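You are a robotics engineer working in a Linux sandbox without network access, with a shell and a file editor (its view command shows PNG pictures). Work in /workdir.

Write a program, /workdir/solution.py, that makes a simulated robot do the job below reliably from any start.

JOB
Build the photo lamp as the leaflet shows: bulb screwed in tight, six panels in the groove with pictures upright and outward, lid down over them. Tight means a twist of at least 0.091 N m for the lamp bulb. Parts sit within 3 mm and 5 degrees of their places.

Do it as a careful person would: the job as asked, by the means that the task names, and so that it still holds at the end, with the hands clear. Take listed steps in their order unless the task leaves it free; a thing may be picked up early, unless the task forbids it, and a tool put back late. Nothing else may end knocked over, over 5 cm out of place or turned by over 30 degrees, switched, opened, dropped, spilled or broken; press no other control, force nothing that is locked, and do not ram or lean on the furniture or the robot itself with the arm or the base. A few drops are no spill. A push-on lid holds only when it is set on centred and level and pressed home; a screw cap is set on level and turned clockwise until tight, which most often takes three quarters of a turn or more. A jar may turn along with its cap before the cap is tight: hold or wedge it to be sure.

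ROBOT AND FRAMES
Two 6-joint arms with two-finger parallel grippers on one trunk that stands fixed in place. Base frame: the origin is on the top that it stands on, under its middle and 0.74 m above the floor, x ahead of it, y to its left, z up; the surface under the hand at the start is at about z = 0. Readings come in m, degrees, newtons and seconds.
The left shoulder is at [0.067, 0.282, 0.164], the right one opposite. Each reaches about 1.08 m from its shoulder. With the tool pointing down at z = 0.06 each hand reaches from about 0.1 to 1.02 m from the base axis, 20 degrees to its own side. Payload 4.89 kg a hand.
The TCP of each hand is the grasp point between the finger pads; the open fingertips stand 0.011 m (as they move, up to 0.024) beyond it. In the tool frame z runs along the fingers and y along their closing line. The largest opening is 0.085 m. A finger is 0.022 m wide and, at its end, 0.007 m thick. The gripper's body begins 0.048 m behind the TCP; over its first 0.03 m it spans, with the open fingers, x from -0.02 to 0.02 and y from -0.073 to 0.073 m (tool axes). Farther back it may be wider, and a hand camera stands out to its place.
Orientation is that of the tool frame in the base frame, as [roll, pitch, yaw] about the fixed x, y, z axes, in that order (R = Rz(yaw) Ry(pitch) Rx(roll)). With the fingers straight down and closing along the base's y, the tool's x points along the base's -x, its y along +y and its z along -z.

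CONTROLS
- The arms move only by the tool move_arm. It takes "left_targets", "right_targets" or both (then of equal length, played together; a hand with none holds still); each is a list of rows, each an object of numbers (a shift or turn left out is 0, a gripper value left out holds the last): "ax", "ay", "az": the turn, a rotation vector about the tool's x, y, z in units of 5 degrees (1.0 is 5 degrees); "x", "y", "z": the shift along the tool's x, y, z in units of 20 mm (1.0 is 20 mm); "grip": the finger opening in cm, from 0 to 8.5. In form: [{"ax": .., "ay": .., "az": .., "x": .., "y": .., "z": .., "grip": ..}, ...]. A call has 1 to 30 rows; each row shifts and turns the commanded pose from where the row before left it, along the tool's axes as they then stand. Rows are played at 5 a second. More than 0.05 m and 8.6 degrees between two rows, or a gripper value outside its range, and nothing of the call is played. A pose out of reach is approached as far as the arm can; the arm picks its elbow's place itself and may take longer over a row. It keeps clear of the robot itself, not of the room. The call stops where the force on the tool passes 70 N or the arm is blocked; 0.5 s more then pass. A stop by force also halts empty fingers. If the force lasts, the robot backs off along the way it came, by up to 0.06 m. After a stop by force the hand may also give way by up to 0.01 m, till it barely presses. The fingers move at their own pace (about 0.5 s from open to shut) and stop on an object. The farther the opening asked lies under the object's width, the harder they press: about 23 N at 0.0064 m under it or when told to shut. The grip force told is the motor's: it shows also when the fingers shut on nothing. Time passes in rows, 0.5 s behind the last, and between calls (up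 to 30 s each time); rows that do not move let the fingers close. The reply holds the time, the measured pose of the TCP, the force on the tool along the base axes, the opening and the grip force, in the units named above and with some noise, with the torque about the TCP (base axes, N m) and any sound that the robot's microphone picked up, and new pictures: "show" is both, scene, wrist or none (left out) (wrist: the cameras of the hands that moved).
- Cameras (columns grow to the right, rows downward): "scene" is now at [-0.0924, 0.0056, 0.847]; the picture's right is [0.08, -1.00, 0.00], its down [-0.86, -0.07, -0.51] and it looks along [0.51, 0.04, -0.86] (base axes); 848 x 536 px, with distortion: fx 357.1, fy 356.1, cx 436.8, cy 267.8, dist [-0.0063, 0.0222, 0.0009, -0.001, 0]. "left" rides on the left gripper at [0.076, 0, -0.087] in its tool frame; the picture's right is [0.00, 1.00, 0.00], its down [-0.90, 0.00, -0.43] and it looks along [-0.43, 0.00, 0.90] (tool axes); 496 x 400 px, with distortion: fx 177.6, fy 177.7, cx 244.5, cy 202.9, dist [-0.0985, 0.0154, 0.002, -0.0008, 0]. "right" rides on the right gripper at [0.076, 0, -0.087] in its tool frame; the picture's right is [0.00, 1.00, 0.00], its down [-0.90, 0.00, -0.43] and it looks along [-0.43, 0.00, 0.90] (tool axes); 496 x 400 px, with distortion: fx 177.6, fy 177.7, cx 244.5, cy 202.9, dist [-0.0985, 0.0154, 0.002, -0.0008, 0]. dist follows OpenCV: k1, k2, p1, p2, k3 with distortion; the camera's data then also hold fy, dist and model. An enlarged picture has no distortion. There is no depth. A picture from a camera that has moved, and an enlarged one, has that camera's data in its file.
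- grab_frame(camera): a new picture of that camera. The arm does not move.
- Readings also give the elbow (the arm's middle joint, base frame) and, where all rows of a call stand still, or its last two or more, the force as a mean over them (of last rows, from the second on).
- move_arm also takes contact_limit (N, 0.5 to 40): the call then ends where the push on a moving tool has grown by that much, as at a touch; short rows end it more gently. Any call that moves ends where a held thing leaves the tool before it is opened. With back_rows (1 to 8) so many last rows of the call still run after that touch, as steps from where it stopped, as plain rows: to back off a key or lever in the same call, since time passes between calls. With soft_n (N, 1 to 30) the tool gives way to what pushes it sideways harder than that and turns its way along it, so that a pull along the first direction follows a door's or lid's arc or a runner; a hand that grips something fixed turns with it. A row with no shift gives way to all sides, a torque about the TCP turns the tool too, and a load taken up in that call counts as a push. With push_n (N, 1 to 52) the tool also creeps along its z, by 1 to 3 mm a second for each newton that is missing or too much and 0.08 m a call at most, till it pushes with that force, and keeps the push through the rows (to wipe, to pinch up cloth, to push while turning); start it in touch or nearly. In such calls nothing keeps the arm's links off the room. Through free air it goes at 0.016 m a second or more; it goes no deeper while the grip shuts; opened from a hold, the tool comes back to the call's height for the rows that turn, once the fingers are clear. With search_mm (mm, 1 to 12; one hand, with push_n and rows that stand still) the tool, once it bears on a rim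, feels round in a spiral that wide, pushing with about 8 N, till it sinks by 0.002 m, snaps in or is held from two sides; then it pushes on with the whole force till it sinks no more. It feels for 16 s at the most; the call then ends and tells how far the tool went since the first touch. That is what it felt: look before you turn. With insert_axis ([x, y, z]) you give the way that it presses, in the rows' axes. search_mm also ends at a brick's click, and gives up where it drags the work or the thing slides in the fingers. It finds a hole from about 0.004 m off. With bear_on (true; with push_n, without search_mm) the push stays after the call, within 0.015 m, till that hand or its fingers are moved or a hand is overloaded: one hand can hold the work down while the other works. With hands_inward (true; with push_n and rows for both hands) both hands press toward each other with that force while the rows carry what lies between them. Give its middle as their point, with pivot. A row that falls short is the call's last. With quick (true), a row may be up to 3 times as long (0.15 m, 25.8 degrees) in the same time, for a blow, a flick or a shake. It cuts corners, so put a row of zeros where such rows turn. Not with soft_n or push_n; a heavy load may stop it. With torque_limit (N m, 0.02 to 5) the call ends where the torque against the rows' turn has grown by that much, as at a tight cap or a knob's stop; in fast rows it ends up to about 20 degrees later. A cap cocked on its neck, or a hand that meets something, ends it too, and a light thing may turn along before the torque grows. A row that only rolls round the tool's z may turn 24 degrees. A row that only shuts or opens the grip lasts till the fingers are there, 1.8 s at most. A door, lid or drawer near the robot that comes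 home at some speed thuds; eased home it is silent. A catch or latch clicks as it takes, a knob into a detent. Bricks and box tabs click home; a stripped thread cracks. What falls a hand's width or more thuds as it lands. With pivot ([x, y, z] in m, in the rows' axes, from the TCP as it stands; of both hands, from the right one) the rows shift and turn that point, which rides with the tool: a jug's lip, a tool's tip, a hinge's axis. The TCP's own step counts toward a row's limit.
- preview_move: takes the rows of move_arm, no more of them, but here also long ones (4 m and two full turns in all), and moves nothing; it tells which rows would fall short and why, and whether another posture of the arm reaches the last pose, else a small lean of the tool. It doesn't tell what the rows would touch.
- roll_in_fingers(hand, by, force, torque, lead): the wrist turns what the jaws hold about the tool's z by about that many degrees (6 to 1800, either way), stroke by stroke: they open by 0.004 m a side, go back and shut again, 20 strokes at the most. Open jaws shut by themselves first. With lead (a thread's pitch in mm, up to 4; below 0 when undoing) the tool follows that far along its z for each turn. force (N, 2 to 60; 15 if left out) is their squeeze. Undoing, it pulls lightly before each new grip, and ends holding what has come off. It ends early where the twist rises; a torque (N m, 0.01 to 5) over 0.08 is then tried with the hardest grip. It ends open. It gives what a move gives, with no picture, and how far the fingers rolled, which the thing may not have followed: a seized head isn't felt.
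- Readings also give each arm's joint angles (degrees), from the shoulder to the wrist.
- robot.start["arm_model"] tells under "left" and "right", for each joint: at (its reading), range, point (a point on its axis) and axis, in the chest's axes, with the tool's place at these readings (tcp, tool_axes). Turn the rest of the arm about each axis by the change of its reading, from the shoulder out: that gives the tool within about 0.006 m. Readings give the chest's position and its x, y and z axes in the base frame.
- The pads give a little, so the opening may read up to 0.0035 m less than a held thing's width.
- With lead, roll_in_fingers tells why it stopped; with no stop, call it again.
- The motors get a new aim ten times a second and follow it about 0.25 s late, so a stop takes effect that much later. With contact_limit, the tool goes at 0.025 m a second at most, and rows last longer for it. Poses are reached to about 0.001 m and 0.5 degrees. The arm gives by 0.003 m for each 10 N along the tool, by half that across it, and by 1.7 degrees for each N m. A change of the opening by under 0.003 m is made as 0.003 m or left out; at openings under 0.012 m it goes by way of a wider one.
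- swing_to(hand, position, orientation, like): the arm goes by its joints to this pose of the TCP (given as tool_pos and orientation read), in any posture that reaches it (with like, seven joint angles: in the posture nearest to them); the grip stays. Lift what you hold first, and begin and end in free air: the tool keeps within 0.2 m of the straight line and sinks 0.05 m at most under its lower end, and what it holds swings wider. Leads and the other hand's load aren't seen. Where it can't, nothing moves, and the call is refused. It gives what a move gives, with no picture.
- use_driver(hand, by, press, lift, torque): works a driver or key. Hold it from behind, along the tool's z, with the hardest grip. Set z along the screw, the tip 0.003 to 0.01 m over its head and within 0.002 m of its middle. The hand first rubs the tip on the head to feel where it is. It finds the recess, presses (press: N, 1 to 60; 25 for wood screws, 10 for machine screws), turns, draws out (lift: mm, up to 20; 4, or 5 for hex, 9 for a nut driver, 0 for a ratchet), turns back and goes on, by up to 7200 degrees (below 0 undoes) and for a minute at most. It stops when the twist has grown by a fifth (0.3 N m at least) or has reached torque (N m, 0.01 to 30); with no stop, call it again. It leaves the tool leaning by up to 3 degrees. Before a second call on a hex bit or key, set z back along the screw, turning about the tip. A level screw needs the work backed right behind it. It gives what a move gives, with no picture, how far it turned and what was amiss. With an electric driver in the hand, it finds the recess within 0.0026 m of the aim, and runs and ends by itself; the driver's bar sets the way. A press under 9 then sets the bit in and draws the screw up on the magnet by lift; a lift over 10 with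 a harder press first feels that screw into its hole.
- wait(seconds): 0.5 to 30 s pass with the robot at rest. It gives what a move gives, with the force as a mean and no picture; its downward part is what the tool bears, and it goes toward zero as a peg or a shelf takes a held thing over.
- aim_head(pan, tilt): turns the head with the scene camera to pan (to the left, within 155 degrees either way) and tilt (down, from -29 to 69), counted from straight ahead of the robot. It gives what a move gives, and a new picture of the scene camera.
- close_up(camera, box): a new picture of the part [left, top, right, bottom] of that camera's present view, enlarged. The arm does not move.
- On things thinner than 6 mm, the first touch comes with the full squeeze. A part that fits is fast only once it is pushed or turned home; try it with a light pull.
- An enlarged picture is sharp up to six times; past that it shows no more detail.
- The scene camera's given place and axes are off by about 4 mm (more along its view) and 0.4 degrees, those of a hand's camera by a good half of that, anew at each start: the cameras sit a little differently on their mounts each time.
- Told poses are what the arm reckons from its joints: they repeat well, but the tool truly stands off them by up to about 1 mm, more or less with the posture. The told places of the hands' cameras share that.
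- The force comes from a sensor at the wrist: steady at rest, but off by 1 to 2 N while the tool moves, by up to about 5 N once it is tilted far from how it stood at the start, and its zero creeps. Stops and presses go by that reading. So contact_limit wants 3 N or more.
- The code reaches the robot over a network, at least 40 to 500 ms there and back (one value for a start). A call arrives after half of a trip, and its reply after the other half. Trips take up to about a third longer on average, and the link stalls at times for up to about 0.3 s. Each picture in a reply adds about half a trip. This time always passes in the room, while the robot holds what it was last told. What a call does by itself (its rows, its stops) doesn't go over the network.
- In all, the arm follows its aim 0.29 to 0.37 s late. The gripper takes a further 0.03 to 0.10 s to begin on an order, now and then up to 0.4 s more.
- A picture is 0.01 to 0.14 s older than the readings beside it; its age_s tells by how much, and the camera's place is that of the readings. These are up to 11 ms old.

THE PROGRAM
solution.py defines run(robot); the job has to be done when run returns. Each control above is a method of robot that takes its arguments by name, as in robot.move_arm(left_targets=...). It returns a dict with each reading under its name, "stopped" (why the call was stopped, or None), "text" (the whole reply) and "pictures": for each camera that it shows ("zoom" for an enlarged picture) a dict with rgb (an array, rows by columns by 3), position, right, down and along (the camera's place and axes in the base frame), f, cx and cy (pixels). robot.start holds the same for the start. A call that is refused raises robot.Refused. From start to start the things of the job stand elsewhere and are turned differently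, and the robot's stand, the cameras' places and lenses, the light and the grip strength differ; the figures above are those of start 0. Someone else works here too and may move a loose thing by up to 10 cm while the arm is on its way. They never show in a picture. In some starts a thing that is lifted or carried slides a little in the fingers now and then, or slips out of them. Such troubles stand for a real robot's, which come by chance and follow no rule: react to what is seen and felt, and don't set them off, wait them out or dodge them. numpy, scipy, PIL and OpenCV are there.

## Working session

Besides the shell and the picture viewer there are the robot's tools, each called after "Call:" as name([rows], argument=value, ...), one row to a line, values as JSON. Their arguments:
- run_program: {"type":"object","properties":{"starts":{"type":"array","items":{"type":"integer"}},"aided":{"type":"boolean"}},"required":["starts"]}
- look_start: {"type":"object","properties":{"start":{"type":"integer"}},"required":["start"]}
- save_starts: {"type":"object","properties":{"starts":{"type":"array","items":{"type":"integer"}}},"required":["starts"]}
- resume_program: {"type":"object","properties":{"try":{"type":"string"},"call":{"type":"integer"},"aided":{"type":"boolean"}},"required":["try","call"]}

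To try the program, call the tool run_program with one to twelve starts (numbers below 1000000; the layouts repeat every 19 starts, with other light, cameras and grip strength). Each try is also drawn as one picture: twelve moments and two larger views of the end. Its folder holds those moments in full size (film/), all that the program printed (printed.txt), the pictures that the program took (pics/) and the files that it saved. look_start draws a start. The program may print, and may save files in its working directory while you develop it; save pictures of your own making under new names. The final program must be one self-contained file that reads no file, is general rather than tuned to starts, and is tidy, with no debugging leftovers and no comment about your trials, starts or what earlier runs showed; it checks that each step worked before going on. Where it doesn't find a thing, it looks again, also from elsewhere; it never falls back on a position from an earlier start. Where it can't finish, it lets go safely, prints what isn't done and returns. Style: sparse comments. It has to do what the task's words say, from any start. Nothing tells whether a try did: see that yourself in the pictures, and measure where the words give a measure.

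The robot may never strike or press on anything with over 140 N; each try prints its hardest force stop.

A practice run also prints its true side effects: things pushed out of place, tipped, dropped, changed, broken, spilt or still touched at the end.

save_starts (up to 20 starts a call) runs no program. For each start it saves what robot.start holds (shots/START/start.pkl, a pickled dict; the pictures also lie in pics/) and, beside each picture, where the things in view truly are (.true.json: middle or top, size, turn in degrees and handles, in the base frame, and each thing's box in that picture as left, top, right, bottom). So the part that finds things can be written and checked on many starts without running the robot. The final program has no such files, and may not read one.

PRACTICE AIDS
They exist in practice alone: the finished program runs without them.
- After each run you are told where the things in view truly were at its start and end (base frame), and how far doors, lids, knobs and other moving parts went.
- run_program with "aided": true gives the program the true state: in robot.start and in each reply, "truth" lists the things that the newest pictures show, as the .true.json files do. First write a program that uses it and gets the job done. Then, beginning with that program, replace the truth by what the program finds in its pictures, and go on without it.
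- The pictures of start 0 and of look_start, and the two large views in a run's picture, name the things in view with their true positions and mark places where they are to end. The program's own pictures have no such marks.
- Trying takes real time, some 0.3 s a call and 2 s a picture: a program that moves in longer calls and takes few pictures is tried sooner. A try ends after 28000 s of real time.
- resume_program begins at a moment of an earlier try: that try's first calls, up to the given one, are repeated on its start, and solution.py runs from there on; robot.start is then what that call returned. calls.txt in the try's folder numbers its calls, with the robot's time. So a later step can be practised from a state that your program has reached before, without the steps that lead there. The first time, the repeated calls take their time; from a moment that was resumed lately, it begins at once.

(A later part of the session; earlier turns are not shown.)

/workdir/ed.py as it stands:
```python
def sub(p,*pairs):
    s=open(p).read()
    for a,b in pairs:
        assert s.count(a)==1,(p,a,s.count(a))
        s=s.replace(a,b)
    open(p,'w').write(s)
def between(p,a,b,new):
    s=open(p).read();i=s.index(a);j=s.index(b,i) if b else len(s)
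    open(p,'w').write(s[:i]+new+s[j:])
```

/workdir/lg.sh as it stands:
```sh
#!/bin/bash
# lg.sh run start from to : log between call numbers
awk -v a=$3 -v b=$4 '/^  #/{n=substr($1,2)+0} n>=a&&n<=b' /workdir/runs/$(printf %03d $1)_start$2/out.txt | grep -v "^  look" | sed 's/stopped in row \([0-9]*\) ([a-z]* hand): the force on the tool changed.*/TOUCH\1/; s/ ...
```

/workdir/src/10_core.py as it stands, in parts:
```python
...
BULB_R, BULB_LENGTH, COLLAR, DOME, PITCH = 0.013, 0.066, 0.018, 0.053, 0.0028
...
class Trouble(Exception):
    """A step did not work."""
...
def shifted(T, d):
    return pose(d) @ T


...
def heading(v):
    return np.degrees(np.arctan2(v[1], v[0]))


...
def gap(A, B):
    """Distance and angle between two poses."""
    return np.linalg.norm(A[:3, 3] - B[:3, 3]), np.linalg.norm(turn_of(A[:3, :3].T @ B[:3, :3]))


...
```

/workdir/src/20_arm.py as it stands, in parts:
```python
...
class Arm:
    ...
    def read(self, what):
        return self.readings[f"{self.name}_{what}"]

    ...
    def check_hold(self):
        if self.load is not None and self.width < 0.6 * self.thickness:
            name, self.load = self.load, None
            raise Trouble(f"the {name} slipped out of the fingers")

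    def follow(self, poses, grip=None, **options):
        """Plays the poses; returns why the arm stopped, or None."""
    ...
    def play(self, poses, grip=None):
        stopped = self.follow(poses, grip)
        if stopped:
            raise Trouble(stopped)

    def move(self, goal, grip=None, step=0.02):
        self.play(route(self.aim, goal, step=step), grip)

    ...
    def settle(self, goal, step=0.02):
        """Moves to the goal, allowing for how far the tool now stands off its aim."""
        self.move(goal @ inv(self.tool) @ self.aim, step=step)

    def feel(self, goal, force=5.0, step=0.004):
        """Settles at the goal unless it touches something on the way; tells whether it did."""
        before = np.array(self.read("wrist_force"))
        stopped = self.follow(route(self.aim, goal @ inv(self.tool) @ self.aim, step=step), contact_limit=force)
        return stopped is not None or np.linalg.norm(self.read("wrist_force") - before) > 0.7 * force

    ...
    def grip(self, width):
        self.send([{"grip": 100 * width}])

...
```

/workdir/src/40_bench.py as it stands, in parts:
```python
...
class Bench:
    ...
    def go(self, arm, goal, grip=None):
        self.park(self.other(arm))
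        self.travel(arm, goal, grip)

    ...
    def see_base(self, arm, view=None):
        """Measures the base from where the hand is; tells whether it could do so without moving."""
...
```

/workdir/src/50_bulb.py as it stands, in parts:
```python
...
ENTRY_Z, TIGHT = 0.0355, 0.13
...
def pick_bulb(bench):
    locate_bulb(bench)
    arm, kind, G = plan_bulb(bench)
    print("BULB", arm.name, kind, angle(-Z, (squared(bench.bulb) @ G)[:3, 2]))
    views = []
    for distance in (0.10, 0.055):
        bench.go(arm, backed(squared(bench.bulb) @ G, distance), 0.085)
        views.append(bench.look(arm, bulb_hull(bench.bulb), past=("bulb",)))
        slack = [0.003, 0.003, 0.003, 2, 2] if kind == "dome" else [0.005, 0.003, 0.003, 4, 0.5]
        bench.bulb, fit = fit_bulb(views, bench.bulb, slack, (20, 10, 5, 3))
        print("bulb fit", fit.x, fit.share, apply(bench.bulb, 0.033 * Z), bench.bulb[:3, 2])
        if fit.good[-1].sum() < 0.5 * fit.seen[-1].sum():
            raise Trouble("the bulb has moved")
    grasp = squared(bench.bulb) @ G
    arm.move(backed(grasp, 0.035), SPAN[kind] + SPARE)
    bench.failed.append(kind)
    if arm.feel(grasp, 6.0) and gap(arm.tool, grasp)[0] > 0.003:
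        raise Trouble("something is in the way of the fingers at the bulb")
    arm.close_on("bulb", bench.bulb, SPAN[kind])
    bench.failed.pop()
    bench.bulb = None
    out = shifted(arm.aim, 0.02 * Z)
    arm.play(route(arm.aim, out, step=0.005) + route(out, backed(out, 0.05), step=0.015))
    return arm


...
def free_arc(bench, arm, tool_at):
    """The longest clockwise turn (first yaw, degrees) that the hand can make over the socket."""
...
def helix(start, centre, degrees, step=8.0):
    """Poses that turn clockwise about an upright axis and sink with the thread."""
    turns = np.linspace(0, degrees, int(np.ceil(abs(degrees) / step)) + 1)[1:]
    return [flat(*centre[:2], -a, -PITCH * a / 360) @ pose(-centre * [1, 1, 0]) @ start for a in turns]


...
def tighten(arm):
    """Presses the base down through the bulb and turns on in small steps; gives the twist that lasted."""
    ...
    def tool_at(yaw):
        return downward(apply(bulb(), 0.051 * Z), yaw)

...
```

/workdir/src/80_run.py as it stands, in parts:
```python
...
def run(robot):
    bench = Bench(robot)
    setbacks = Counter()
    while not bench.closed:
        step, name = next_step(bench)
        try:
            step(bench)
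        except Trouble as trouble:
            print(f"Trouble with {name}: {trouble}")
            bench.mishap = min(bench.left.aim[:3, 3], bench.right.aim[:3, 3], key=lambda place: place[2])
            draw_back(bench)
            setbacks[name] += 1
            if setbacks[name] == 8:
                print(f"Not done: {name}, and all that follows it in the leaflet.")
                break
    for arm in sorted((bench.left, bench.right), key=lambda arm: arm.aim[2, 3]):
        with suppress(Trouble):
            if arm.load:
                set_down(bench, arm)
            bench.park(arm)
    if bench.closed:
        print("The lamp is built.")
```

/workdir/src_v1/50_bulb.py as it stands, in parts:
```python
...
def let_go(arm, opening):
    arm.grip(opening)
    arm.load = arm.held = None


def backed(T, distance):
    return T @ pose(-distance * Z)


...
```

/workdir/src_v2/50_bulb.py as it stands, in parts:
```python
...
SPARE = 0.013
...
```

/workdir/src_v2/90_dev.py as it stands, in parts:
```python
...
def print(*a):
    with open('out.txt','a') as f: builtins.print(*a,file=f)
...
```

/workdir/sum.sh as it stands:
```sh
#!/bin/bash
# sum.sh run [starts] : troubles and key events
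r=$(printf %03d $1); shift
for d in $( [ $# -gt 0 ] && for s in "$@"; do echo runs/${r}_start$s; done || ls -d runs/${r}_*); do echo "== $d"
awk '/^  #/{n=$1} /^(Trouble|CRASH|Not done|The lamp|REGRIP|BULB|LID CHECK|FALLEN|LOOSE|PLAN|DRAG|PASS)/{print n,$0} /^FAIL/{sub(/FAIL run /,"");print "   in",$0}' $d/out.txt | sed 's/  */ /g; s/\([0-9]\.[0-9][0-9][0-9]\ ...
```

Call:
run_program(starts=[38,39,40,42,44,46,47,48])

```text
start 38: the program ran to its end; ended at 1419 s after 643 calls; force stops 0; side effects: none; picture: runs/029_start38/film.png
truly, at the start (base frame, m): photo lamp base middle [0.227, 0.008, 0.02], turned -19.0 degrees; photo panel middle [0.142, 0.278, 0.054], turned -92.0 degrees; photo panel middle [0.195, 0.276, 0.054], turned -92.0 degrees; photo panel middle [0.252, 0.274, 0.054], turned -92.0 degrees; photo panel middle [0.138, 0.178, 0.054], turned -92.0 degrees; photo panel middle [0.19, 0.176, 0.054], turned -92.0 degrees; photo panel middle [0.248, 0.174, 0.054], turned -92.0 degrees; photo lamp lid middle [0.153, -0.249, 0.026], turned -4.0 degrees; lamp bulb middle [0.142, -0.13, 0.043], turned -89.0 degrees; photo lamp leaflet middle [0.489, -0.005, 0.133], turned -83.0 degrees; panel board middle [0.193, 0.226, 0.012], turned -92.0 degrees; lid board middle [0.188, -0.224, 0.012], turned -89.0 degrees
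truly, at the end (base frame, m): photo lamp base middle [0.231, 0.013, 0.02], turned -28.0 degrees; photo panel middle [0.205, -0.036, 0.057], turned -28.0 degrees; photo panel middle [0.174, 0.01, 0.057], turned -88.0 degrees; photo panel middle [0.286, 0.014, 0.057], turned 92.0 degrees; photo panel middle [0.26, -0.034, 0.057], turned 32.0 degrees; photo panel middle [0.257, 0.063, 0.057], turned 152.0 degrees; photo panel middle [0.2, 0.06, 0.057], turned -148.0 degrees; photo lamp lid middle [0.231, 0.013, 0.111], turned -28.0 degrees; lamp bulb middle [0.231, 0.013, 0.06], turned 122.0 degrees

start 39: the program ran to its end; ended at 325 s after 227 calls; force stops 0; side effects: lamp bulb on the floor; picture: runs/029_start39/film.png
truly, at the start (base frame, m): photo lamp base middle [0.271, -0.186, 0.02], turned 146.0 degrees; photo panel middle [0.189, 0.077, 0.054], turned -92.0 degrees; photo panel middle [0.242, 0.075, 0.054], turned -92.0 degrees; photo panel middle [0.299, 0.073, 0.054], turned -92.0 degrees; photo panel middle [0.186, -0.023, 0.054], turned -92.0 degrees; photo panel middle [0.238, -0.025, 0.054], turned -92.0 degrees; photo panel middle [0.295, -0.027, 0.054], turned -92.0 degrees; photo lamp lid middle [0.229, -0.521, 0.026], turned -73.0 degrees; lamp bulb middle [0.18, -0.326, 0.043], turned -92.0 degrees; photo lamp leaflet middle [0.495, -0.088, 0.133], turned -92.0 degrees; lid board middle [0.222, -0.423, 0.012], turned -92.0 degrees; panel board middle [0.24, 0.025, 0.012], turned -92.0 degrees
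truly, at the end (base frame, m): photo lamp base middle [0.271, -0.186, 0.02], turned 146.0 degrees; photo panel middle [0.189, 0.077, 0.054], turned -92.0 degrees; photo panel middle [0.242, 0.075, 0.054], turned -92.0 degrees; photo panel middle [0.299, 0.073, 0.054], turned -92.0 degrees; photo panel middle [0.186, -0.023, 0.054], turned -92.0 degrees; photo panel middle [0.238, -0.025, 0.054], turned -92.0 degrees; photo panel middle [0.295, -0.027, 0.054], turned -92.0 degrees; photo lamp lid middle [0.229, -0.521, 0.026], turned -73.0 degrees; lamp bulb middle [-0.249, -0.351, -0.727], turned 5.0 degrees; photo lamp leaflet middle [0.495, -0.088, 0.133], turned -92.0 degrees

start 40: the program ran to its end; ended at 989 s after 497 calls; force stops 0; side effects: none; picture: runs/029_start40/film.png
truly, at the start (base frame, m): photo lamp base middle [0.29, -0.136, 0.02], turned 83.0 degrees; photo panel middle [0.174, 0.134, 0.054], turned -88.0 degrees; photo panel middle [0.226, 0.136, 0.054], turned -88.0 degrees; photo panel middle [0.283, 0.139, 0.054], turned -88.0 degrees; photo panel middle [0.178, 0.034, 0.054], turned -88.0 degrees; photo panel middle [0.23, 0.037, 0.054], turned -88.0 degrees; photo panel middle [0.288, 0.039, 0.054], turned -88.0 degrees; photo lamp lid middle [0.232, -0.482, 0.026], turned 81.0 degrees; photo lamp leaflet middle [0.526, -0.219, 0.133], turned -93.0 degrees; folded cleaning cloth middle [0.89, 0.26, 0.13], turned 180.0 degrees; lid board middle [0.225, -0.392, 0.012], turned -100.0 degrees
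truly, at the end (base frame, m): photo lamp base middle [0.29, -0.134, 0.02], turned 75.0 degrees; photo panel middle [0.236, -0.12, 0.057], turned -105.0 degrees; photo panel middle [0.251, -0.174, 0.057], turned -45.0 degrees; photo panel middle [0.305, -0.189, 0.057], turned 15.0 degrees; photo panel middle [0.275, -0.08, 0.057], turned -165.0 degrees; photo panel middle [0.329, -0.095, 0.057], turned 135.0 degrees; photo panel middle [0.344, -0.149, 0.057], turned 75.0 degrees; photo lamp lid middle [0.29, -0.134, 0.111], turned 75.0 degrees; lamp bulb middle [0.29, -0.134, 0.06], turned 24.0 degrees; photo lamp leaflet middle [0.526, -0.219, 0.133], turned -93.0 degrees

start 42: the program ran to its end; ended at 893 s after 464 calls; force stops 0; side effects: none; picture: runs/029_start42/film.png
truly, at the start (base frame, m): photo lamp base middle [0.282, -0.043, 0.02], turned 9.0 degrees; photo panel middle [0.225, 0.204, 0.054], turned -93.0 degrees; photo panel middle [0.278, 0.201, 0.054], turned -93.0 degrees; photo panel middle [0.335, 0.198, 0.054], turned -93.0 degrees; photo panel middle [0.22, 0.104, 0.054], turned -93.0 degrees; photo panel middle [0.273, 0.101, 0.054], turned -93.0 degrees; photo panel middle [0.33, 0.099, 0.054], turned -93.0 degrees; photo lamp lid middle [0.333, -0.374, 0.025], turned 34.0 degrees; lamp bulb middle [0.29, -0.232, 0.022], turned 12.0 degrees; photo lamp leaflet middle [0.554, -0.107, 0.133], turned -93.0 degrees; folded cleaning cloth middle [0.94, 0.36, 0.13], turned 180.0 degrees; lid board middle [0.293, -0.279, 0.012], turned -87.0 degrees; panel board middle [0.276, 0.151, 0.012], turned -93.0 degrees
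truly, at the end (base frame, m): photo lamp base middle [0.283, -0.037, 0.02], turned -8.0 degrees; photo panel middle [0.292, 0.019, 0.057], turned 172.0 degrees; photo panel middle [0.24, -0.001, 0.057], turned -128.0 degrees; photo panel middle [0.232, -0.057, 0.057], turned -68.0 degrees; photo panel middle [0.336, -0.016, 0.057], turned 112.0 degrees; photo panel middle [0.327, -0.072, 0.057], turned 52.0 degrees; photo panel middle [0.275, -0.092, 0.057], turned -8.0 degrees; photo lamp lid middle [0.285, -0.036, 0.111], turned 52.0 degrees; lamp bulb middle [0.283, -0.037, 0.06], turned -126.0 degrees; photo lamp leaflet middle [0.554, -0.107, 0.133], turned -93.0 degrees

start 44: the program ran to its end; ended at 1899 s after 845 calls; force stops 0; side effects: none; picture: runs/029_start44/film.png
truly, at the start (base frame, m): photo lamp base middle [0.29, -0.003, 0.02], turned -88.0 degrees; photo panel middle [0.242, 0.25, 0.054], turned -88.0 degrees; photo panel middle [0.295, 0.252, 0.054], turned -88.0 degrees; photo panel middle [0.352, 0.253, 0.054], turned -88.0 degrees; photo panel middle [0.246, 0.15, 0.054], turned -88.0 degrees; photo panel middle [0.298, 0.152, 0.054], turned -88.0 degrees; photo panel middle [0.356, 0.153, 0.054], turned -88.0 degrees; photo lamp lid middle [0.243, -0.309, 0.024], turned -123.0 degrees; lamp bulb middle [0.285, -0.189, 0.022], turned -112.0 degrees; photo lamp leaflet middle [0.578, -0.022, 0.133], turned -96.0 degrees; folded cleaning cloth middle [0.94, 0.41, 0.13], turned 180.0 degrees; lid board middle [0.314, -0.233, 0.012], turned -96.0 degrees
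truly, at the end (base frame, m): photo lamp base middle [0.291, -0.002, 0.02], turned -92.0 degrees; photo panel middle [0.349, -0.005, 0.057], turned 88.0 degrees; photo panel middle [0.322, 0.047, 0.057], turned 148.0 degrees; photo panel middle [0.262, -0.047, 0.057], turned -32.0 degrees; photo panel middle [0.317, -0.051, 0.057], turned 28.0 degrees; photo panel middle [0.297, 0.1, 0.016], turned -90.0 degrees; photo panel middle [0.265, 0.046, 0.057], turned -152.0 degrees; photo lamp lid middle [0.243, -0.309, 0.024], turned -123.0 degrees; lamp bulb middle [0.291, -0.002, 0.06], turned -110.0 degrees

start 46: the program ran to its end; ended at 1074 s after 565 calls; force stops 0; side effects: none; picture: runs/029_start46/film.png
truly, at the start (base frame, m): photo lamp base middle [0.339, -0.134, 0.02], turned -7.0 degrees; photo panel middle [0.217, 0.112, 0.054], turned -80.0 degrees; photo panel middle [0.269, 0.121, 0.054], turned -80.0 degrees; photo panel middle [0.326, 0.131, 0.054], turned -80.0 degrees; photo panel middle [0.235, 0.014, 0.054], turned -80.0 degrees; photo panel middle [0.287, 0.023, 0.054], turned -80.0 degrees; photo panel middle [0.343, 0.033, 0.054], turned -80.0 degrees; photo lamp lid middle [0.298, -0.474, 0.026], turned -52.0 degrees; lamp bulb middle [0.278, -0.333, 0.022], turned -129.0 degrees; photo lamp leaflet middle [0.571, -0.18, 0.133], turned -97.0 degrees; lid board middle [0.308, -0.407, 0.012], turned -70.0 degrees; panel board middle [0.278, 0.072, 0.012], turned -80.0 degrees
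truly, at the end (base frame, m): photo lamp base middle [0.335, -0.133, 0.02], turned -11.0 degrees; photo panel middle [0.346, -0.078, 0.057], turned 169.0 degrees; photo panel middle [0.293, -0.097, 0.057], turned -131.0 degrees; photo panel middle [0.283, -0.152, 0.057], turned -71.0 degrees; photo panel middle [0.389, -0.115, 0.057], turned 109.0 degrees; photo panel middle [0.378, -0.169, 0.057], turned 49.0 degrees; photo panel middle [0.326, -0.188, 0.057], turned -11.0 degrees; photo lamp lid middle [0.337, -0.133, 0.111], turned -71.0 degrees; lamp bulb middle [0.335, -0.133, 0.06], turned -129.0 degrees; photo lamp leaflet middle [0.571, -0.18, 0.133], turned -97.0 degrees

start 47: the program ran to its end; ended at 1018 s after 500 calls; force stops 0; side effects: none; picture: runs/029_start47/film.png
truly, at the start (base frame, m): photo lamp base middle [0.269, -0.092, 0.02], turned 41.0 degrees; photo panel middle [0.227, 0.183, 0.054], turned -87.0 degrees; photo panel middle [0.28, 0.186, 0.054], turned -87.0 degrees; photo panel middle [0.337, 0.189, 0.054], turned -87.0 degrees; photo panel middle [0.233, 0.083, 0.054], turned -87.0 degrees; photo panel middle [0.286, 0.086, 0.054], turned -87.0 degrees; photo panel middle [0.343, 0.09, 0.054], turned -87.0 degrees; photo lamp lid middle [0.243, -0.397, 0.026], turned 151.0 degrees; lamp bulb middle [0.328, -0.255, 0.022], turned -88.0 degrees; photo lamp leaflet middle [0.56, -0.178, 0.133], turned -86.0 degrees; panel board middle [0.283, 0.136, 0.012], turned -87.0 degrees; folded cleaning cloth middle [0.94, 0.31, 0.13], turned 180.0 degrees
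truly, at the end (base frame, m): photo lamp base middle [0.27, -0.091, 0.02], turned 39.0 degrees; photo panel middle [0.254, 0.077, 0.03], turned -177.0 degrees; photo panel middle [0.234, -0.046, 0.057], turned -141.0 degrees; photo panel middle [0.214, -0.1, 0.057], turned -81.0 degrees; photo panel middle [0.228, 0.082, 0.054], turned -87.0 degrees; photo panel middle [0.29, -0.041, 0.057], turned 159.0 degrees; photo panel middle [0.242, 0.273, 0.007], turned -33.0 degrees; photo lamp lid middle [0.243, -0.397, 0.026], turned 151.0 degrees; lamp bulb middle [0.27, -0.091, 0.06], turned 96.0 degrees; photo lamp leaflet middle [0.56, -0.178, 0.133], turned -86.0 degrees

start 48: the program ran to its end; ended at 1324 s after 571 calls; force stops 0; side effects: none; picture: runs/029_start48/film.png
truly, at the start (base frame, m): photo lamp base middle [0.253, -0.086, 0.02], turned 94.0 degrees; photo panel middle [0.192, 0.168, 0.054], turned -94.0 degrees; photo panel middle [0.244, 0.165, 0.054], turned -94.0 degrees; photo panel middle [0.301, 0.161, 0.054], turned -94.0 degrees; photo panel middle [0.185, 0.068, 0.054], turned -94.0 degrees; photo panel middle [0.238, 0.065, 0.054], turned -94.0 degrees; photo panel middle [0.295, 0.061, 0.054], turned -94.0 degrees; photo lamp lid middle [0.254, -0.414, 0.026], turned 17.0 degrees; lamp bulb middle [0.26, -0.219, 0.022], turned -38.0 degrees; photo lamp leaflet middle [0.506, 0.012, 0.133], turned -89.0 degrees; lid board middle [0.247, -0.314, 0.012], turned -89.0 degrees; folded cleaning cloth middle [0.89, 0.31, 0.13], turned 180.0 degrees; panel board middle [0.241, 0.115, 0.012], turned -94.0 degrees
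truly, at the end (base frame, m): photo lamp base middle [0.256, -0.085, 0.02], turned 92.0 degrees; photo panel middle [0.201, -0.087, 0.057], turned -88.0 degrees; photo panel middle [0.231, -0.134, 0.057], turned -28.0 degrees; photo panel middle [0.285, -0.132, 0.057], turned 32.0 degrees; photo panel middle [0.227, -0.036, 0.057], turned -148.0 degrees; photo panel middle [0.282, -0.035, 0.057], turned 152.0 degrees; photo panel middle [0.312, -0.082, 0.057], turned 92.0 degrees; photo lamp lid middle [0.257, -0.083, 0.111], turned 32.0 degrees; lamp bulb middle [0.256, -0.085, 0.06], turned 112.0 degrees
```

```bash
cd /workdir; for s in 38 39 40 42 44 46 47 48; do N=100 ./sum.sh 29 $s | grep -v "^in\|LOOSE\|REGRIP\|PASS\|BULB" | sed 's/Trouble with/T/; s/slipped out of the fingers/SLIP/; s/something is in the way of the fingers/INWAY/' | cut -c1-100; done
```

```text
== runs/029_start38
FALLEN plan {'panel': (0, 5)}
#122 FALLEN ('panel', 0) [0.258 0.059 0.176]
#124 T panel 1 of 6: the panel SLIP
#263 PLAN right 0.059 [-0.002 0.002 0.011] [-0.343 -0.137 -0.929 ] False
#279 T panel 4 of 6: the panel SLIP
#303 PLAN right 0.059 [0. 0.01 0.045] [-0.159 -0.020 -0.987] True
#359 T panel 5 of 6: the panel SLIP
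#383 PLAN left 0.004 [0. 0. 0.064] [ 0.024 0.200 -0.979] False
#434 FALLEN ('panel', 5) [0.188 0.110 0.195]
#438 T panel 6 of 6: the panel SLIP
#460 PLAN right 0.059 [0. 0.010 0.021] [-0.363 -0.528 -0.767] True
#640 LID CHECK [-0.020 0.267 1.264] [-0.047 -0.106 0.210] 0.817
#643 The lamp is built.
== runs/029_start39
FALLEN plan {'bulb': (0,), 'panel': (4,)}
#47 FALLEN ('bulb', 0) [ 0.245 -0.191 0.155]
#49 T the bulb: the bulb SLIP
#70 T the bulb: can't find the bulb
#94 T the bulb: can't find the bulb
#118 T the bulb: can't find the bulb
#143 T the bulb: can't find the bulb
#168 T the bulb: can't find the bulb
#193 T the bulb: can't find the bulb
#218 T the bulb: can't find the bulb
#218 Not done: the bulb, and all that follows it in the leaflet.
== runs/029_start40
FALLEN plan {'panel': (1, 4)}
#167 FALLEN ('panel', 1) [ 0.275 -0.075 0.198]
#169 T panel 2 of 6: the panel SLIP
#190 PLAN right 0.059 [-0. 0.01 0.058] [ 0.050 -0.242 -0.968] True
#289 FALLEN ('panel', 4) [0.265 0.067 0.195]
#293 T panel 5 of 6: the panel SLIP
#315 PLAN right 0.059 [0. 0.01 0.072] [ 0.027 0.003 -0.999] True
#494 LID CHECK [0.301 0.336 1.179] [0.163 0.046 0.144] 1.0
#497 The lamp is built.
== runs/029_start42
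FALLEN plan {'bulb': (0,), 'panel': (2,)}
#66 FALLEN ('bulb', 0) [ 0.293 -0.046 0.157]
#68 T the bulb: the bulb SLIP
#228 FALLEN ('panel', 2) [ 0.240 -0.002 0.161]
#230 T panel 3 of 6: the panel SLIP
#252 PLAN left 0.004 [0. 0. 0.026] [ 0.035 -0.028 -0.999 ] False
#461 LID CHECK [0.137 0.222 0.950] [ 2.186 -1.180 0.106] 0.570
#464 The lamp is built.
== runs/029_start44
FALLEN plan {'bulb': (0,), 'panel': (3,)}
#47 FALLEN ('bulb', 0) [ 0.295 -0.165 0.119]
#49 T the bulb: the bulb SLIP
#225 FALLEN ('panel', 3) [0.270 0.120 0.195]
#229 T panel 4 of 6: the panel SLIP
#330 DRAG left [-0.042 -0.015 0. ] 15 90
#356 DRAG left [-0.042 -0.015 0. ] 15 90
#381 DRAG left [-0.042 -0.015 0. ] 15 90
#386 T panel 6 of 6: the loose panel is not where it was
#409 DRAG left [-0.042 -0.015 0. ] 15 90
#435 DRAG left [-0.042 -0.015 0. ] 15 90
#461 DRAG left [-0.042 -0.015 0. ] 15 90
#487 DRAG left [-0.042 -0.015 0. ] 15 90
#492 T panel 6 of 6: the loose panel is not where it was
#515 DRAG left [-0.042 -0.015 0. ] 15 90
#541 DRAG left [-0.042 -0.015 0. ] 15 90
#546 T panel 6 of 6: the loose panel is not where it was
#570 DRAG left [-0.042 -0.015 0. ] 15 90
#596 DRAG left [-0.042 -0.015 0. ] 15 90
#622 DRAG left [-0.042 -0.015 0. ] 15 90
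#627 T panel 6 of 6: the loose panel is not where it was
#649 DRAG left [-0.042 -0.015 0. ] 15 90
#654 T panel 6 of 6: the loose panel is not where it was
#676 DRAG left [-0.042 -0.015 0. ] 15 90
#702 DRAG left [-0.042 -0.015 0. ] 15 90
#728 DRAG left [-0.042 -0.015 0. ] 15 90
#755 T panel 6 of 6: no panel can be brought to the groove
#779 DRAG left [-0.042 -0.015 0. ] 15 90
#804 DRAG left [-0.042 -0.015 0. ] 15 90
#809 T panel 6 of 6: the loose panel is not where it was
#833 DRAG left [-0.042 -0.015 0. ] 15 90
#838 T panel 6 of 6: the loose panel is not where it was
#844 Not done: panel 6 of 6, and all that follows it in the leaflet.
== runs/029_start46
FALLEN plan {'bulb': (0,), 'panel': (3,)}
#48 T the bulb: INWAY at the bulb
#80 FALLEN ('bulb', 0) [ 0.302 -0.046 0.181]
#82 T the bulb: the bulb SLIP
#264 FALLEN ('panel', 3) [ 0.289 -0.026 0.195]
#268 T panel 4 of 6: the panel SLIP
#290 PLAN left 0.059 [0. 0.011 0.085 ] [ 0.020 0.261 -0.965 ] True
#562 LID CHECK [0.640 0.172 0.294] [ 0.041 0.078 -0.197] 0.980
#565 The lamp is built.
== runs/029_start47
FALLEN plan {'panel': (0, 3)}
#124 FALLEN ('panel', 0) [0.238 0.018 0.195]
#128 T panel 1 of 6: the panel SLIP
#276 FALLEN ('panel', 3) [ 0.322 -0.028 0.195]
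#280 T panel 4 of 6: the panel SLIP
#311 PLAN right 0.059 [0. 0.011 0.038] [-0.292 -0.606 -0.739] False
#337 T panel 4 of 6: can't make out the panel's picture
#362 T panel 4 of 6: can't make out the panel's picture
#387 T panel 4 of 6: can't make out the panel's picture
#412 T panel 4 of 6: can't make out the panel's picture
#437 T panel 4 of 6: can't make out the panel's picture
#462 T panel 4 of 6: can't make out the panel's picture
#487 T panel 4 of 6: can't make out the panel's picture
#494 Not done: panel 4 of 6, and all that follows it in the leaflet.
== runs/029_start48
FALLEN plan {'panel': (2, 3)}
#177 FALLEN ('panel', 2) [ 0.224 -0.021 0.195]
#181 T panel 3 of 6: the panel SLIP
#203 PLAN right 0.059 [0.001 0.002 0.075 ] [-0.017 -0.270 -0.962] True
#285 FALLEN ('panel', 3) [0.254 0.005 0.196]
#289 T panel 4 of 6: the panel SLIP
#311 PLAN right 0.059 [0. 0.010 0.082] [ 0.042 -0.194 -0.979] True
#410 T panel 6 of 6: the panel SLIP
#433 PLAN left 0.004 [0. 0. 0.064] [ 0.031 0.002 -0.999] False
#568 LID CHECK [1.007 0.721 0.804 ] [0.217 0.111 0.097] 0.766
#571 The lamp is built.
```

```bash
cd /workdir; ./lg.sh 29 38 264 279 130 | grep -v "^reading"; echo; ./lg.sh 29 38 349 359 130; echo; ./lg.sh 29 48 400 410 130; for s in 38 40 42 44 46 47 48; do grep -E "^(held bulb|tip|twists)" runs/029_start$s/out.txt | tail -3 | sed 's/  */ /g; s/\([0-9]\.[0-9][0-9]\)[0-9]*/\1/g' | tr '\n' ' '; grep "^base" runs/029_start$s/out.txt | sed 's/.*\] //' | awk '{printf "%d ",$1}' | cut -c1-50; echo; done
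```

```text
 #266 go l [0.5,0.2896,0.4393] err [-0.2 0. -0.2] [-0.3 -0.3 -0.1] F [-0.8,-0.5,0.2] T 0.01 w 0.0852 0.0 
 #267 go r [0.2563,0.1372,0.1112] err [0. 1.8 1.2] [0.3 0.1 -0.1] F [0.0,0.9,0.8] T 0.05 w 0.0724 0.0 
 #268 go r [0.2569,0.1352,0.0796] err [0.7 1.5 0.9] [0.1 0.3 -0.3] F [-0.1,0.6,0.5] T 0.06 w 0.0724 0.0 
 #269 go r [0.2405,0.13,0.0393] err [0.5 2.2 2.] [-0. 0.4 -0.4] F [0.0,0.6,0.6] T 0.04 w 0.0724 0.1 
 #270 go r [0.2358,0.1282,0.027] err [0. 0. 0.] [0. 0. 0.] F [0.3,0.4,0.9] T 0.02 w 0.0724 0.6 TOUCH13
 #271 go r [0.2368,0.1286,0.0299] err [-0.1 -0. -0.1] [-0.1 0.1 0.] F [0.5,0.7,-0.2] T 0.01 w 0.0724 0.1 
loose grasp [0.5001 0.7828 -5.8819] [0.5,0.7,-0.2]
 #272 grip r [0.2369,0.1292,0.0313] err [0. 0.6 1.3] [0. 0.2 -0.] F [0.1,2.7,3.2] T 0.02 w 0.0568 42.5 
 #273 go r [0.2366,0.1283,0.1649] err [-0.5 -0.2 -0.1] [-0.4 0.2 0.] F [0.5,0.7,-0.4] T 0.02 w 0.0568 42.7 
 #274 go r [0.2997,-0.0492,0.1804] err [-0.3 0.2 0.5] [-0.2 -0. -0.3] F [0.3,-0.4,-1.5] T 0.0 w 0.0568 42.1 
 #275 go l [0.2946,0.041,0.2022] err [0.3 0.3 -0.8] [-0.1 -0.5 -0.2] F [-0.9,-2.6,2.3] T 0.1 w 0.0852 0.1 
held panel [-0.9992 -1.9106 1.7585] [-3.4704 1.6604 -5.3458] 0.9375 60
 #278 go l [0.5005,0.2894,0.4384] err [-0.3 0. -0.9] [-0.3 -0.1 -0.3] F [-0.8,-0.4,-0.5] T -0.01 w 0.0852 0.0 
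 #279 go r [0.299,-0.0494,0.1797] err [0. 0. 0.] [0. 0. 0.] F [0.3,-0.8,-0.8] T 0.01 w 0.0 33.0 STOP7 the held thing left the tool
Trouble with panel 4 of 6: the panel slipped out of the fingers
FAIL run fit_a_panel pass_panel meet go travel play follow follow check_hold

 #349 go l [0.2595,-0.0369,0.0889] err [-0.4 0.5 0.3] [0.3 0.1 -0.] F [0.0,0.3,-0.3] T -0.02 w 0.004 38.6 
foot [0.0723 -0.1514 13.3097]
 #350 go l [0.2598,-0.037,0.0753] err [0. 0. 0.] [0. 0. 0.] F [-0.4,0.2,1.2] T -0.02 w 0.004 38.7 TOUCH16
foot after [-0.1383 0.1195 -0.2896]
 #351 grip l [0.2597,-0.037,0.0752] err [-0.1 -0. -0.1] [0. 0. 0.] F [-0.3,0.0,0.9] T -0.02 w 0.016 0.0 
 #352 go l [0.2598,-0.0367,0.1455] err [-0.1 0.4 0.2] [0. -0. 0.] F [-0.5,0.0,-0.7] T -0.03 w 0.016 0.0 
CHECKPOINT 352 panel 5 of 6
PANEL 3 left 4 [0. 168. 0.]
 #353 go l [0.1966,0.2765,0.1407] err [-0.1 0.3 -0.1] [-0.1 -0.1 -0.1] F [-0.5,0.0,-0.5] T -0.02 w 0.0248 0.1 
board [0.1954 0.2251] -2.1137 0.6909 152
 #356 go l [0.1974,0.2754,0.1322] err [-0.4 0.8 -0.6] [0.1 -0. -0.2] F [-0.1,0.8,-0.3] T -0.02 w 0.0248 0.1 
 #357 go l [0.1975,0.2743,0.0726] err [-0.4 0.2 -0.7] [0.1 -0.1 -0.2] F [-0.5,0.4,-0.1] T -0.02 w 0.0248 0.1 
 #358 grip l [0.1975,0.2743,0.0726] err [-0.4 0.2 -0.7] [0.1 -0.1 -0.2] F [-0.6,0.3,-0.1] T -0.04 w 0.004 38.4 
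 #359 go l [0.1979,0.274,0.1822] err [0. 0. 0.] [0. 0. 0.] F [-0.3,0.1,-0.6] T -0.04 w 0.0 34.5 STOP10 the held thing left the too
Trouble with panel 5 of 6: the panel slipped out of the fingers
FAIL run fit_a_panel pick_panel play follow follow check_hold

 #400 go l [0.285,-0.1323,0.0887] err [-0.4 0.7 -0.8] [0.1 0.4 -0.] F [0.1,-0.9,0.3] T 0.0 w 0.004 21.1 
foot [0.7112 -0.5328 14.0179]
 #401 go l [0.2851,-0.1324,0.0773] err [0. 0. 0.] [0. 0. 0.] F [-0.2,-0.6,1.2] T -0.01 w 0.004 20.9 TOUCH16
foot after [0.6755 -0.4046 2.6178]
 #402 grip l [0.2851,-0.1324,0.0773] err [0. 0. 0.] [0. 0. 0.] F [-0.2,-0.3,1.0] T 0.0 w 0.0158 0.0 
 #403 go l [0.2851,-0.132,0.1478] err [0. 0.3 0.5] [-0. -0. -0.] F [0.1,-0.1,-0.5] T -0.01 w 0.0158 0.0 
CHECKPOINT 403 panel 6 of 6
PANEL 0 left 0 [0. 180. 0.]
 #404 go l [0.2947,0.0619,0.1416] err [0.5 0.2 1.3] [0.1 -0.5 0.] F [0.0,-1.0,0.4] T -0.01 w 0.0248 0.0 
board [0.2419 0.1152] -3.7284 0.7151 123
 #407 go l [0.2937,0.0622,0.1323] err [0.5 0.5 1.2] [-0. -0.3 0.2] F [-0.1,-0.7,0.3] T 0.0 w 0.0248 0.1 
 #408 go l [0.2931,0.0623,0.0726] err [-0.3 1.2 1.4] [0.3 -0.2 -0.2] F [-0.2,-0.7,0.4] T 0.0 w 0.0248 0.1 
 #409 grip l [0.2932,0.0623,0.0728] err [-0.2 1.2 1.6] [0.3 -0.2 -0.2] F [-0.3,-0.7,0.4] T 0.01 w 0.004 21.0 
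 #410 go l [0.2931,0.062,0.1695] err [0. 0. 0.] [0. 0. 0.] F [-0.3,-0.4,0.2] T 0.01 w 0.0 20.0 STOP9 the held thing left the tool;
Trouble with panel 6 of 6: the panel slipped out of the fingers
FAIL run fit_a_panel pick_panel play follow follow check_hold
held bulb [0.34 1.27 1.44] [ 0.03 -0.24 -0. ] 0.58 30 tip [-0.08 -1.42 1.31] twists [0.0, 0.0, 0.0, 0.05, 0.06, 0.02, 0.06, 0.04, 0.12, 0.11, 0.16, 0.16, 0.15, 0.43] -19 -24 -26 -28 -28 -28 -28 -28 -27 -27 -27 -27 -2

held bulb [0.42 0.41 1.33 ] [-0.78 -0.31 0. ] 0.66 44 tip [-0.15 0.22 1.66] twists [0.0, 0.0, 0.0, 0.13, 0.14, 0.15, 0.16, 0.18, 0.19] 22 23 17 14 14 14 14 14 14 14 14 14 14 14 14 14 

held bulb [ 0.09 -3.54 -0.51] [-4.41 -0.25 0. ] 0.83 56 tip [-0.14 -0.15 0.68] twists [0.0, 0.0, 0.0, 0.14, 0.15, 0.15, 0.19, 0.19, 0.19] 9 6 6 -6 -8 -8 -8 -8 -8 -8 -8 -8 -8 -8 -8 -8 -8 

held bulb [-0.15 -1.84 -3.13] [-1.02 -0.12 0. ] 0.66 48 tip [-0.05 0.32 -0.46] twists [0.0, 0.0, 0.0, 0.07, 0.12, 0.14, 0.02, 0.14, 0.16, 0.17, 0.47] -27 -29 -32 -32 -32 -32 -32 

held bulb [-0.02 -0.81 -2.51] [-0.37 -0.01 0. ] 0.72 50 tip [-0.58 -0.10 -0.32] twists [0.0, 0.0, 0.0, 0.1, 0.13, 0.16, 0.17, 0.18] -7 -7 -9 -9 -9 -9 -9 -10 -11 -10 -10 -10 -10 -10 -

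held bulb [-0.36 0.22 -0.15] [ 0.35 0.89 -0. ] 0.63 43 tip [-0.22 -0.20 1.46] twists [0.0, 0.0, 0.0, 0.09, 0.1, 0.12, 0.15, 0.13, 0.18, 0.17, 0.14, 0.4] -19 -19 -21 -21 -21 

held bulb [-0.27 0.07 0.10] [-0.67 0.27 -0. ] 0.75 52 tip [0.56 0.16 0.77] twists [0.0, 0.0, 0.0, 0.05, 0.11, 0.14, 0.14, 0.17, 0.18, 0.2] -25 -26 -28 -28 -28 -28 -27 -28 -28 -28 -28 -28 -2
```

```bash
cd /workdir; n=$(grep -n "^twists" runs/029_start42/out.txt | cut -d: -f1); sed -n "$((n-42)),$((n+6))p" runs/029_start42/out.txt | grep -v "^  look" | sed 's/err \[[^]]*\] //; s/  */ /g; s/, /,/g; s/ t [0-9.]* / /; s/stopped in row/S/; s/(left hand)//' | cut -c1-125; grep -E "^(base|turned|CHECK)" runs/029_start42/out.txt | head -16 | cut -c1-60
```

```text
 #126 go r [0.2824,-0.0439,0.1055] [-0.2 -0.2 0.4] F [-0.2,0.2,1.0] T 0.01 w 0.0256 29.7 
 #127 go r [0.2814,-0.0438,0.0982] [0. 0. 0.] F [-0.3,0.6,0.5] T -0.01 w 0.0256 28.5 S 10 (right hand): the force on the tool
tip [-0.1459 -0.1566 0.6845]
 #128 go r [0.2815,-0.0438,0.0982] [0.1 0.1 0. ] F [-1.0,0.6,2.8] T -0.02 w 0.0256 28.5 
 #129 go r [0.284,-0.0422,0.0963] [ 0.4 0.2 -0.3] F [-0.1,3.7,6.4] T 0.02 w 0.0256 29.0 
 #130 grip r [0.284,-0.0422,0.0962] [ 0.4 0.2 -0.3] F [-0.2,0.6,0.7] T 0.0 w 0.0393 0.0 
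 #131 go r [0.2877,-0.0453,0.139] [ 0.4 0.2 -0.3] F [0.1,1.1,-0.1] T 0.0 w 0.0393 0.1 
 #132 go r [0.2843,-0.0435,0.1333] [0.5 0.2 0. ] F [0.4,0.7,0.0] T 0.0 w 0.0393 0.1 
base [0.876 1.4947] 6.9204261126315965 0.9772727272727273 172
 #135 go r [0.2827,-0.0412,0.0839] [0.4 0.2 0.2] F [-0.4,1.1,0.6] T 0.02 w 0.0393 0.1 
 #136 grip r [0.283,-0.0416,0.0842] [0.4 0.2 0.1] F [1.2,-1.2,0.8] T 0.0 w 0.026 28.9 
 #137 go r [0.283,-0.0416,0.0842] [0.3 0.1 0.1] F [1.5,-4.8,6.1] T 0.03 w 0.026 28.4 
 #138 go r [0.2833,-0.0419,0.0824] [-0.2 0.2 0.3] F [1.5,-5.9,12.4] T 0.03 w 0.026 28.7 
turned 479.8026213203492 None
 #139 grip r [0.2833,-0.0419,0.0824] [-0.2 0.2 0.3] F [0.2,0.6,1.0] T 0.01 w 0.0393 0.2 
 #140 go r [0.2853,-0.0415,0.0844] [0.1 0.5 0.1] F [0.6,-0.1,-0.4] T 0.0 w 0.0393 0.0 
 #141 go r [0.2834,-0.0412,0.0833] [0.2 0.5 0.1] F [0.3,0.4,0.0] T 0.02 w 0.0393 0.1 
 #142 grip r [0.2838,-0.0417,0.0837] [0.1 0.4 0.1] F [1.5,-1.7,0.9] T 0.03 w 0.0252 28.4 
 #143 go r [0.2838,-0.0417,0.0836] [0.1 0.4 0.1] F [1.8,-1.9,7.8] T 0.0 w 0.0252 28.9 
 #144 go r [0.283,-0.0391,0.0822] [ 0.6 0.3 -0.1] F [-3.2,9.3,10.3] T 0.05 w 0.0252 28.6 
turned 719.8893321728649 None
 #145 grip r [0.2827,-0.0385,0.0817] [ 0.2 0.3 -0. ] F [0.3,0.9,0.5] T 0.01 w 0.0393 0.1 
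 #147 go r [0.2853,-0.0412,0.0814] [ 0.1 0.5 -0.3] F [0.1,0.8,0.4] T 0.02 w 0.0393 0.0 
 #148 go r [0.2835,-0.042,0.0801] [ 0.2 0.6 -0.1] F [-0.5,0.4,-0.2] T 0.02 w 0.0393 0.0 
 #149 grip r [0.2834,-0.0416,0.0805] [ 0.2 0.6 -0.1] F [-2.3,1.7,0.8] T 0.02 w 0.026 29.0 
 #150 go r [0.2835,-0.0416,0.0805] [ 0.2 0.6 -0.1] F [-4.9,-0.4,5.6] T -0.01 w 0.026 28.4 
 #151 go r [0.2856,-0.044,0.0787] [-0.2 -0. -0.3] F [3.1,-8.5,9.7] T 0.05 w 0.026 28.8 
turned 959.5760430795015 None
 #152 grip r [0.2856,-0.0441,0.0787] [-0.1 -0.1 -0.3] F [0.0,-0.2,0.3] T 0.0 w 0.0393 0.0 
 #153 go r [0.2862,-0.0416,0.0783] [-0. 0.6 -0.2] F [0.2,-0.1,-0.1] T -0.01 w 0.0393 0.0 
 #154 go r [0.2834,-0.0417,0.079] [ 0.4 0.6 -0.5] F [-0.5,0.0,0.0] T -0.01 w 0.0393 0.1 
 #155 grip r [0.2838,-0.0422,0.0791] [ 0.3 0.5 -0.5] F [1.4,-1.8,1.0] T 0.01 w 0.0256 29.1 
 #156 go r [0.2839,-0.0422,0.0791] [ 0.3 0.6 -0.5] F [-1.3,-4.5,6.4] T -0.02 w 0.0256 28.7 
 #158 go r [0.2831,-0.0406,0.0782] [0. 0. 0.] F [-1.1,0.5,-0.3] T -0.08 w 0.0256 29.1 S 13 (right hand): the torque grew by t
 #159 go r [0.2831,-0.0405,0.0782] [-0. 0. 0.1] F [-2.4,-1.8,8.1] T -0.09 w 0.0256 28.6 
 #160 go r [0.283,-0.0405,0.0781] [0. 0. 0.7] F [-2.6,-2.2,8.3] T 0.14 w 0.0256 28.8 
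 #161 go r [0.2828,-0.0405,0.0781] [ 0. -0.1 0.6] F [-2.3,-1.8,7.9] T 0.15 w 0.0256 28.6 
 #162 go r [0.2826,-0.0405,0.0781] [ 0.1 -0.1 0.7] F [-2.1,-1.5,8.5] T 0.15 w 0.0256 29.1 
 #163 go r [0.2826,-0.0403,0.0782] [0.2 0. 0.5] F [-5.5,-0.3,9.3] T 0.19 w 0.0256 28.6 
 #164 go r [0.2824,-0.0402,0.0782] [0.2 0. 0.7] F [-5.7,-1.3,9.3] T 0.19 w 0.0256 28.9 
 #165 go r [0.2823,-0.0402,0.0781] [0.2 0. 0.8] F [-6.3,-0.7,8.6] T 0.19 w 0.0256 28.6 
twists [0.0,0.0,0.0,0.14,0.15,0.15,0.19,0.19,0.19]
turned 1101.986815460306 True
 #166 grip r [0.2822,-0.0402,0.0781] [ 0.2 -0.1 0.8] F [-0.9,0.2,-0.2] T 0.01 w 0.0393 0.1 
 #167 go r [0.2827,-0.0407,0.1352] [ 0.2 -0.1 0.3] F [1.1,0.2,0.1] T 0.0 w 0.0393 0.1 
CHECKPOINT 167 panel 1 of 6
PANEL 1 left 5 [ 0. 180. 0.]
 #168 go r [0.5019,-0.2901,0.4393] [0.2 0.2 0.2] F [0.1,0.5,0.4] T 0.0 w 0.0393 0.1 
CHECKPOINT 0 finding the parts
CHECKPOINT 31 the bulb
CHECKPOINT 74 the bulb
base [-0.5691  0.5216] 9.35393758228505 0.9932885906040269 1
base [0.876  1.4947] 6.9204261126315965 0.9772727272727273 1
turned 479.8026213203492 None
turned 719.8893321728649 None
turned 959.5760430795015 None
turned 1101.986815460306 True
CHECKPOINT 167 panel 1 of 6
base [-0.0444  0.5068] 6.556315795649049 0.12041884816753927
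base [0.8851 5.1893] -6.32316244047252 0.41578947368421054 7
base [0.7804 2.5212] -8.556695962870647 0.9019607843137255 1
base [0.2282 1.6568] -8.440775495992968 0.8072916666666666 1
CHECKPOINT 194 panel 2 of 6
base [-0.2543 -0.3141] -8.465816748347736 0.9210526315789473
```

```bash
cd /workdir; python - <<'E'
from ed import *
between('src/50_bulb.py','''    for _ in range(4):
        yaw, arc = free_arc(bench, arm, tool_at)''','''def fit_the_bulb''','''    for _ in range(40):
        yaw, arc = free_arc(bench, arm, tool_at)
        bench.go(arm, backed(tool_at(yaw), 0.05), 2 * BULB_R + SPARE)
        if not bench.see_base(arm) or gap(arm.aim, backed(tool_at(yaw), 0.05))[0] > 0.005:
            continue
        arm.settle(backed(tool_at(yaw), 0.03))
        if arm.feel(tool_at(yaw), 6.0) and gap(arm.tool, tool_at(yaw))[0] > 0.004:
            raise Trouble("something is in the way of the fingers at the socket")
        idle = arm.read("ft_torque")[2]
        arm.grip(0.0)
        if arm.width < BULB_R:
            bench.turned = None
            raise Trouble("the bulb is not in its socket")
        turned = bench.turned
        arm.move(shifted(arm.aim, -0.003 * Z))
        stopped = arm.follow(helix(arm.aim, arm.aim[:3, 3], arc, 8.0 if turned + arc < 1000 else 3.0), torque_limit=0.07)
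        firm = stopped and tighten(arm) - idle > TIGHT
        bench.turned = turned + (yaw - heading(-arm.aim[:3, 0]) + 20) % 360 - 20
        bench.tight = firm and bench.turned > 500
        print("turned", bench.turned, firm)
        if firm and not bench.tight:
            arm.play(helix(arm.aim, arm.aim[:3, 3], turned - bench.turned))
            bench.turned = turned
        arm.let_go(2 * BULB_R + SPARE)
        arm.move(backed(arm.aim, 0.055))
        if bench.tight:
            return
        if bench.turned > 2400:
            break
    raise Trouble("the bulb does not get tight")


''')
E
awk '/^  #/{n=$1} /^  look/{l=$2} /^(LOOSE|held panel|reading)/{print n,l,$0}' runs/029_start47/out.txt | sed 's/  */ /g; s/\([0-9]\.[0-9][0-9]\)[0-9]*/\1/g' | cut -c1-110 | awk 'substr($1,2)+0>295' | head -22; ./lg.sh 29 47 311 321 130 | tail -7; awk '/^  #/{n=$1} /^  look/{l=$2} /^(LOOSE)/{print n,l,$0}' runs/029_start44/out.txt | sed 's/  */ /g; s/\([0-9]\.[0-9][0-9][0-9]\)[0-9]*/\1/g' | head -7; ./lg.sh 29 44 331 338 130
```

```text
#301 65 LOOSE 0.56 [0.25 0.07 0.02] [0.65 0.04 0.75] [ 0.05 -0.99 0.01 ] 0.55 67
#301 65 reading 0.21 -1.2 0.92
#301 65 reading 0.02 -0.6 0.42
#301 65 reading -0.05 -1.4 0.64
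#311 68 LOOSE 0.32 [ 0.31 -0.03 0.04] [0.40 0.86 0.30] [ 0.11 0.28 -0.95] 0.79 98
#311 68 reading 0.06 2.8 0.11
#311 68 reading 0.54 0.0 0.61
#311 68 reading 0.53 -0.2 0.29
#322 69 held panel [ 0.14 -7.40 -0.33] [-5.07 0.36 -2.44] 0.79 51
#322 69 reading -0.03 -4.0 0.92
#327 70 held panel [-0.37 3.56 3.06] [ 9.65 -0.30 1.58] 0.67 43
#327 70 reading -0.03 -0.0 0.89
#332 71 held panel [ 0.68 4.21 -3.23] [-2.71 0.20 0.47] 0.82 53
#332 71 reading -0.04 4.0 1.0
#337 72 held panel [-0.05 -4.05 0.98] [-6.45 -0.13 -0.53 ] 0.81 52
#337 72 reading -0.05 3.0 0.97
#347 75 held panel [ 0.25 -0.07 0.48] [ 1.12 -0.29 0.06] 0.78 50
#347 75 reading -0.03 0.6 0.96
#352 76 held panel [-0.18 0.60 1.74] [ 7.18 0.08 -0.40] 0.71 46
#352 76 reading -0.05 -4.0 0.9
#357 77 held panel [-0.27 3.37 -2.58] [-2.19 0.37 0.88] 0.81 52
#357 77 reading -0.04 -2.8 0.99
 #316 go r [0.3417,0.0101,0.097] err [0.1 -0. -0.1] [0.1 -0. 0.1] F [0.5,-0.8,1.5] T -0.02 w 0.0718 0.0 
 #317 go r [0.3284,-0.0167,0.0638] err [0.4 0.9 -0.4] [0.2 0.2 0.] F [0.1,-0.4,1.8] T 0.03 w 0.0718 0.1 
 #318 go r [0.3234,-0.0279,0.0521] err [0.5 0.8 0.1] [-0. 0.1 -0.1] F [0.3,-0.8,2.0] T -0.01 w 0.0718 0.1 
loose grasp [-0.3441 0.1582 1.5739] [0.3,-0.8,2.0]
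 #319 grip r [0.3235,-0.0276,0.0523] err [0.6 1.1 0.3] [0.2 -0.1 -0.1] F [-0.1,-0.3,1.7] T 0.04 w 0.0597 25.9 
 #320 go r [0.3233,-0.0288,0.187] err [0.5 0. 0.] [0.2 -0.1 -0.1] F [-0.7,-0.6,0.5] T 0.07 w 0.0597 25.0 
 #321 go r [0.3011,-0.0491,0.1802] err [0.1 0.4 0.] [0.2 -0.1 0.] F [2.1,-0.2,1.8] T 0.19 w 0.0597 25.6 
#251 45 LOOSE 0.872 [0.299 0.100 0.016] [-0.016 -0.487 0.872] [-0.999 0.024 -0.004] 0.928 168
#292 54 LOOSE 0.876 [0.299 0.100 0.016] [-0.002 -0.488 0.872] [-0.999 0.026 0.012] 0.883 159
#330 63 LOOSE 0.850 [0.299 0.100 0.016] [-0.013 -0.487 0.872] [-0.999 0.024 -0.002] 0.954 168
#356 69 LOOSE 0.730 [0.299 0.100 0.016] [-0.005 -0.486 0.873] [ 0.999 -0.017 -0.003] 0.850 142
#381 75 LOOSE 0.734 [0.298 0.100 0.016] [ 0.003 -0.487 0.873] [ 1. -0.005 -0.006] 0.843 140
#409 83 LOOSE 0.738 [0.298 0.100 0.016] [ 0.000 -0.487 0.873] [-1. 0.004 0.003] 0.815 137
#435 89 LOOSE 0.734 [0.298 0.100 0.016] [ 0.004 -0.486 0.873] [-1. 0.000 0.004] 0.850 142
 #334 go l [0.2982,0.1073,0.1228] err [-0.5 0.5 0.] [-0.1 0.1 0.2] F [-0.2,0.2,-0.6] T 0.0 w 0.0 35.3 
 #335 go l [0.2983,0.1063,0.0509] err [-0.9 0.1 0.1] [-0.3 0.1 0.5] F [-0.3,0.8,0.2] T -0.04 w 0.0 35.1 
 #336 go l [0.2983,0.1062,0.0508] err [0. 0. 0.] [0. 0. 0.] F [0.4,1.0,-0.4] T -0.02 w 0.0 35.7 TOUCH3
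 #337 go l [0.2984,0.1061,0.0507] err [0.1 -0.1 1.4] [-0. 0. -0.1] F [-0.1,0.9,2.0] T -0.01 w 0.0 35.6 
 #338 go l [0.2565,0.0908,0.0489] err [0.5 0. -0.4] [-0. 0. -0.1] F [0.0,0.8,-1.6] T 0.0 w 0.0 35.2 
```

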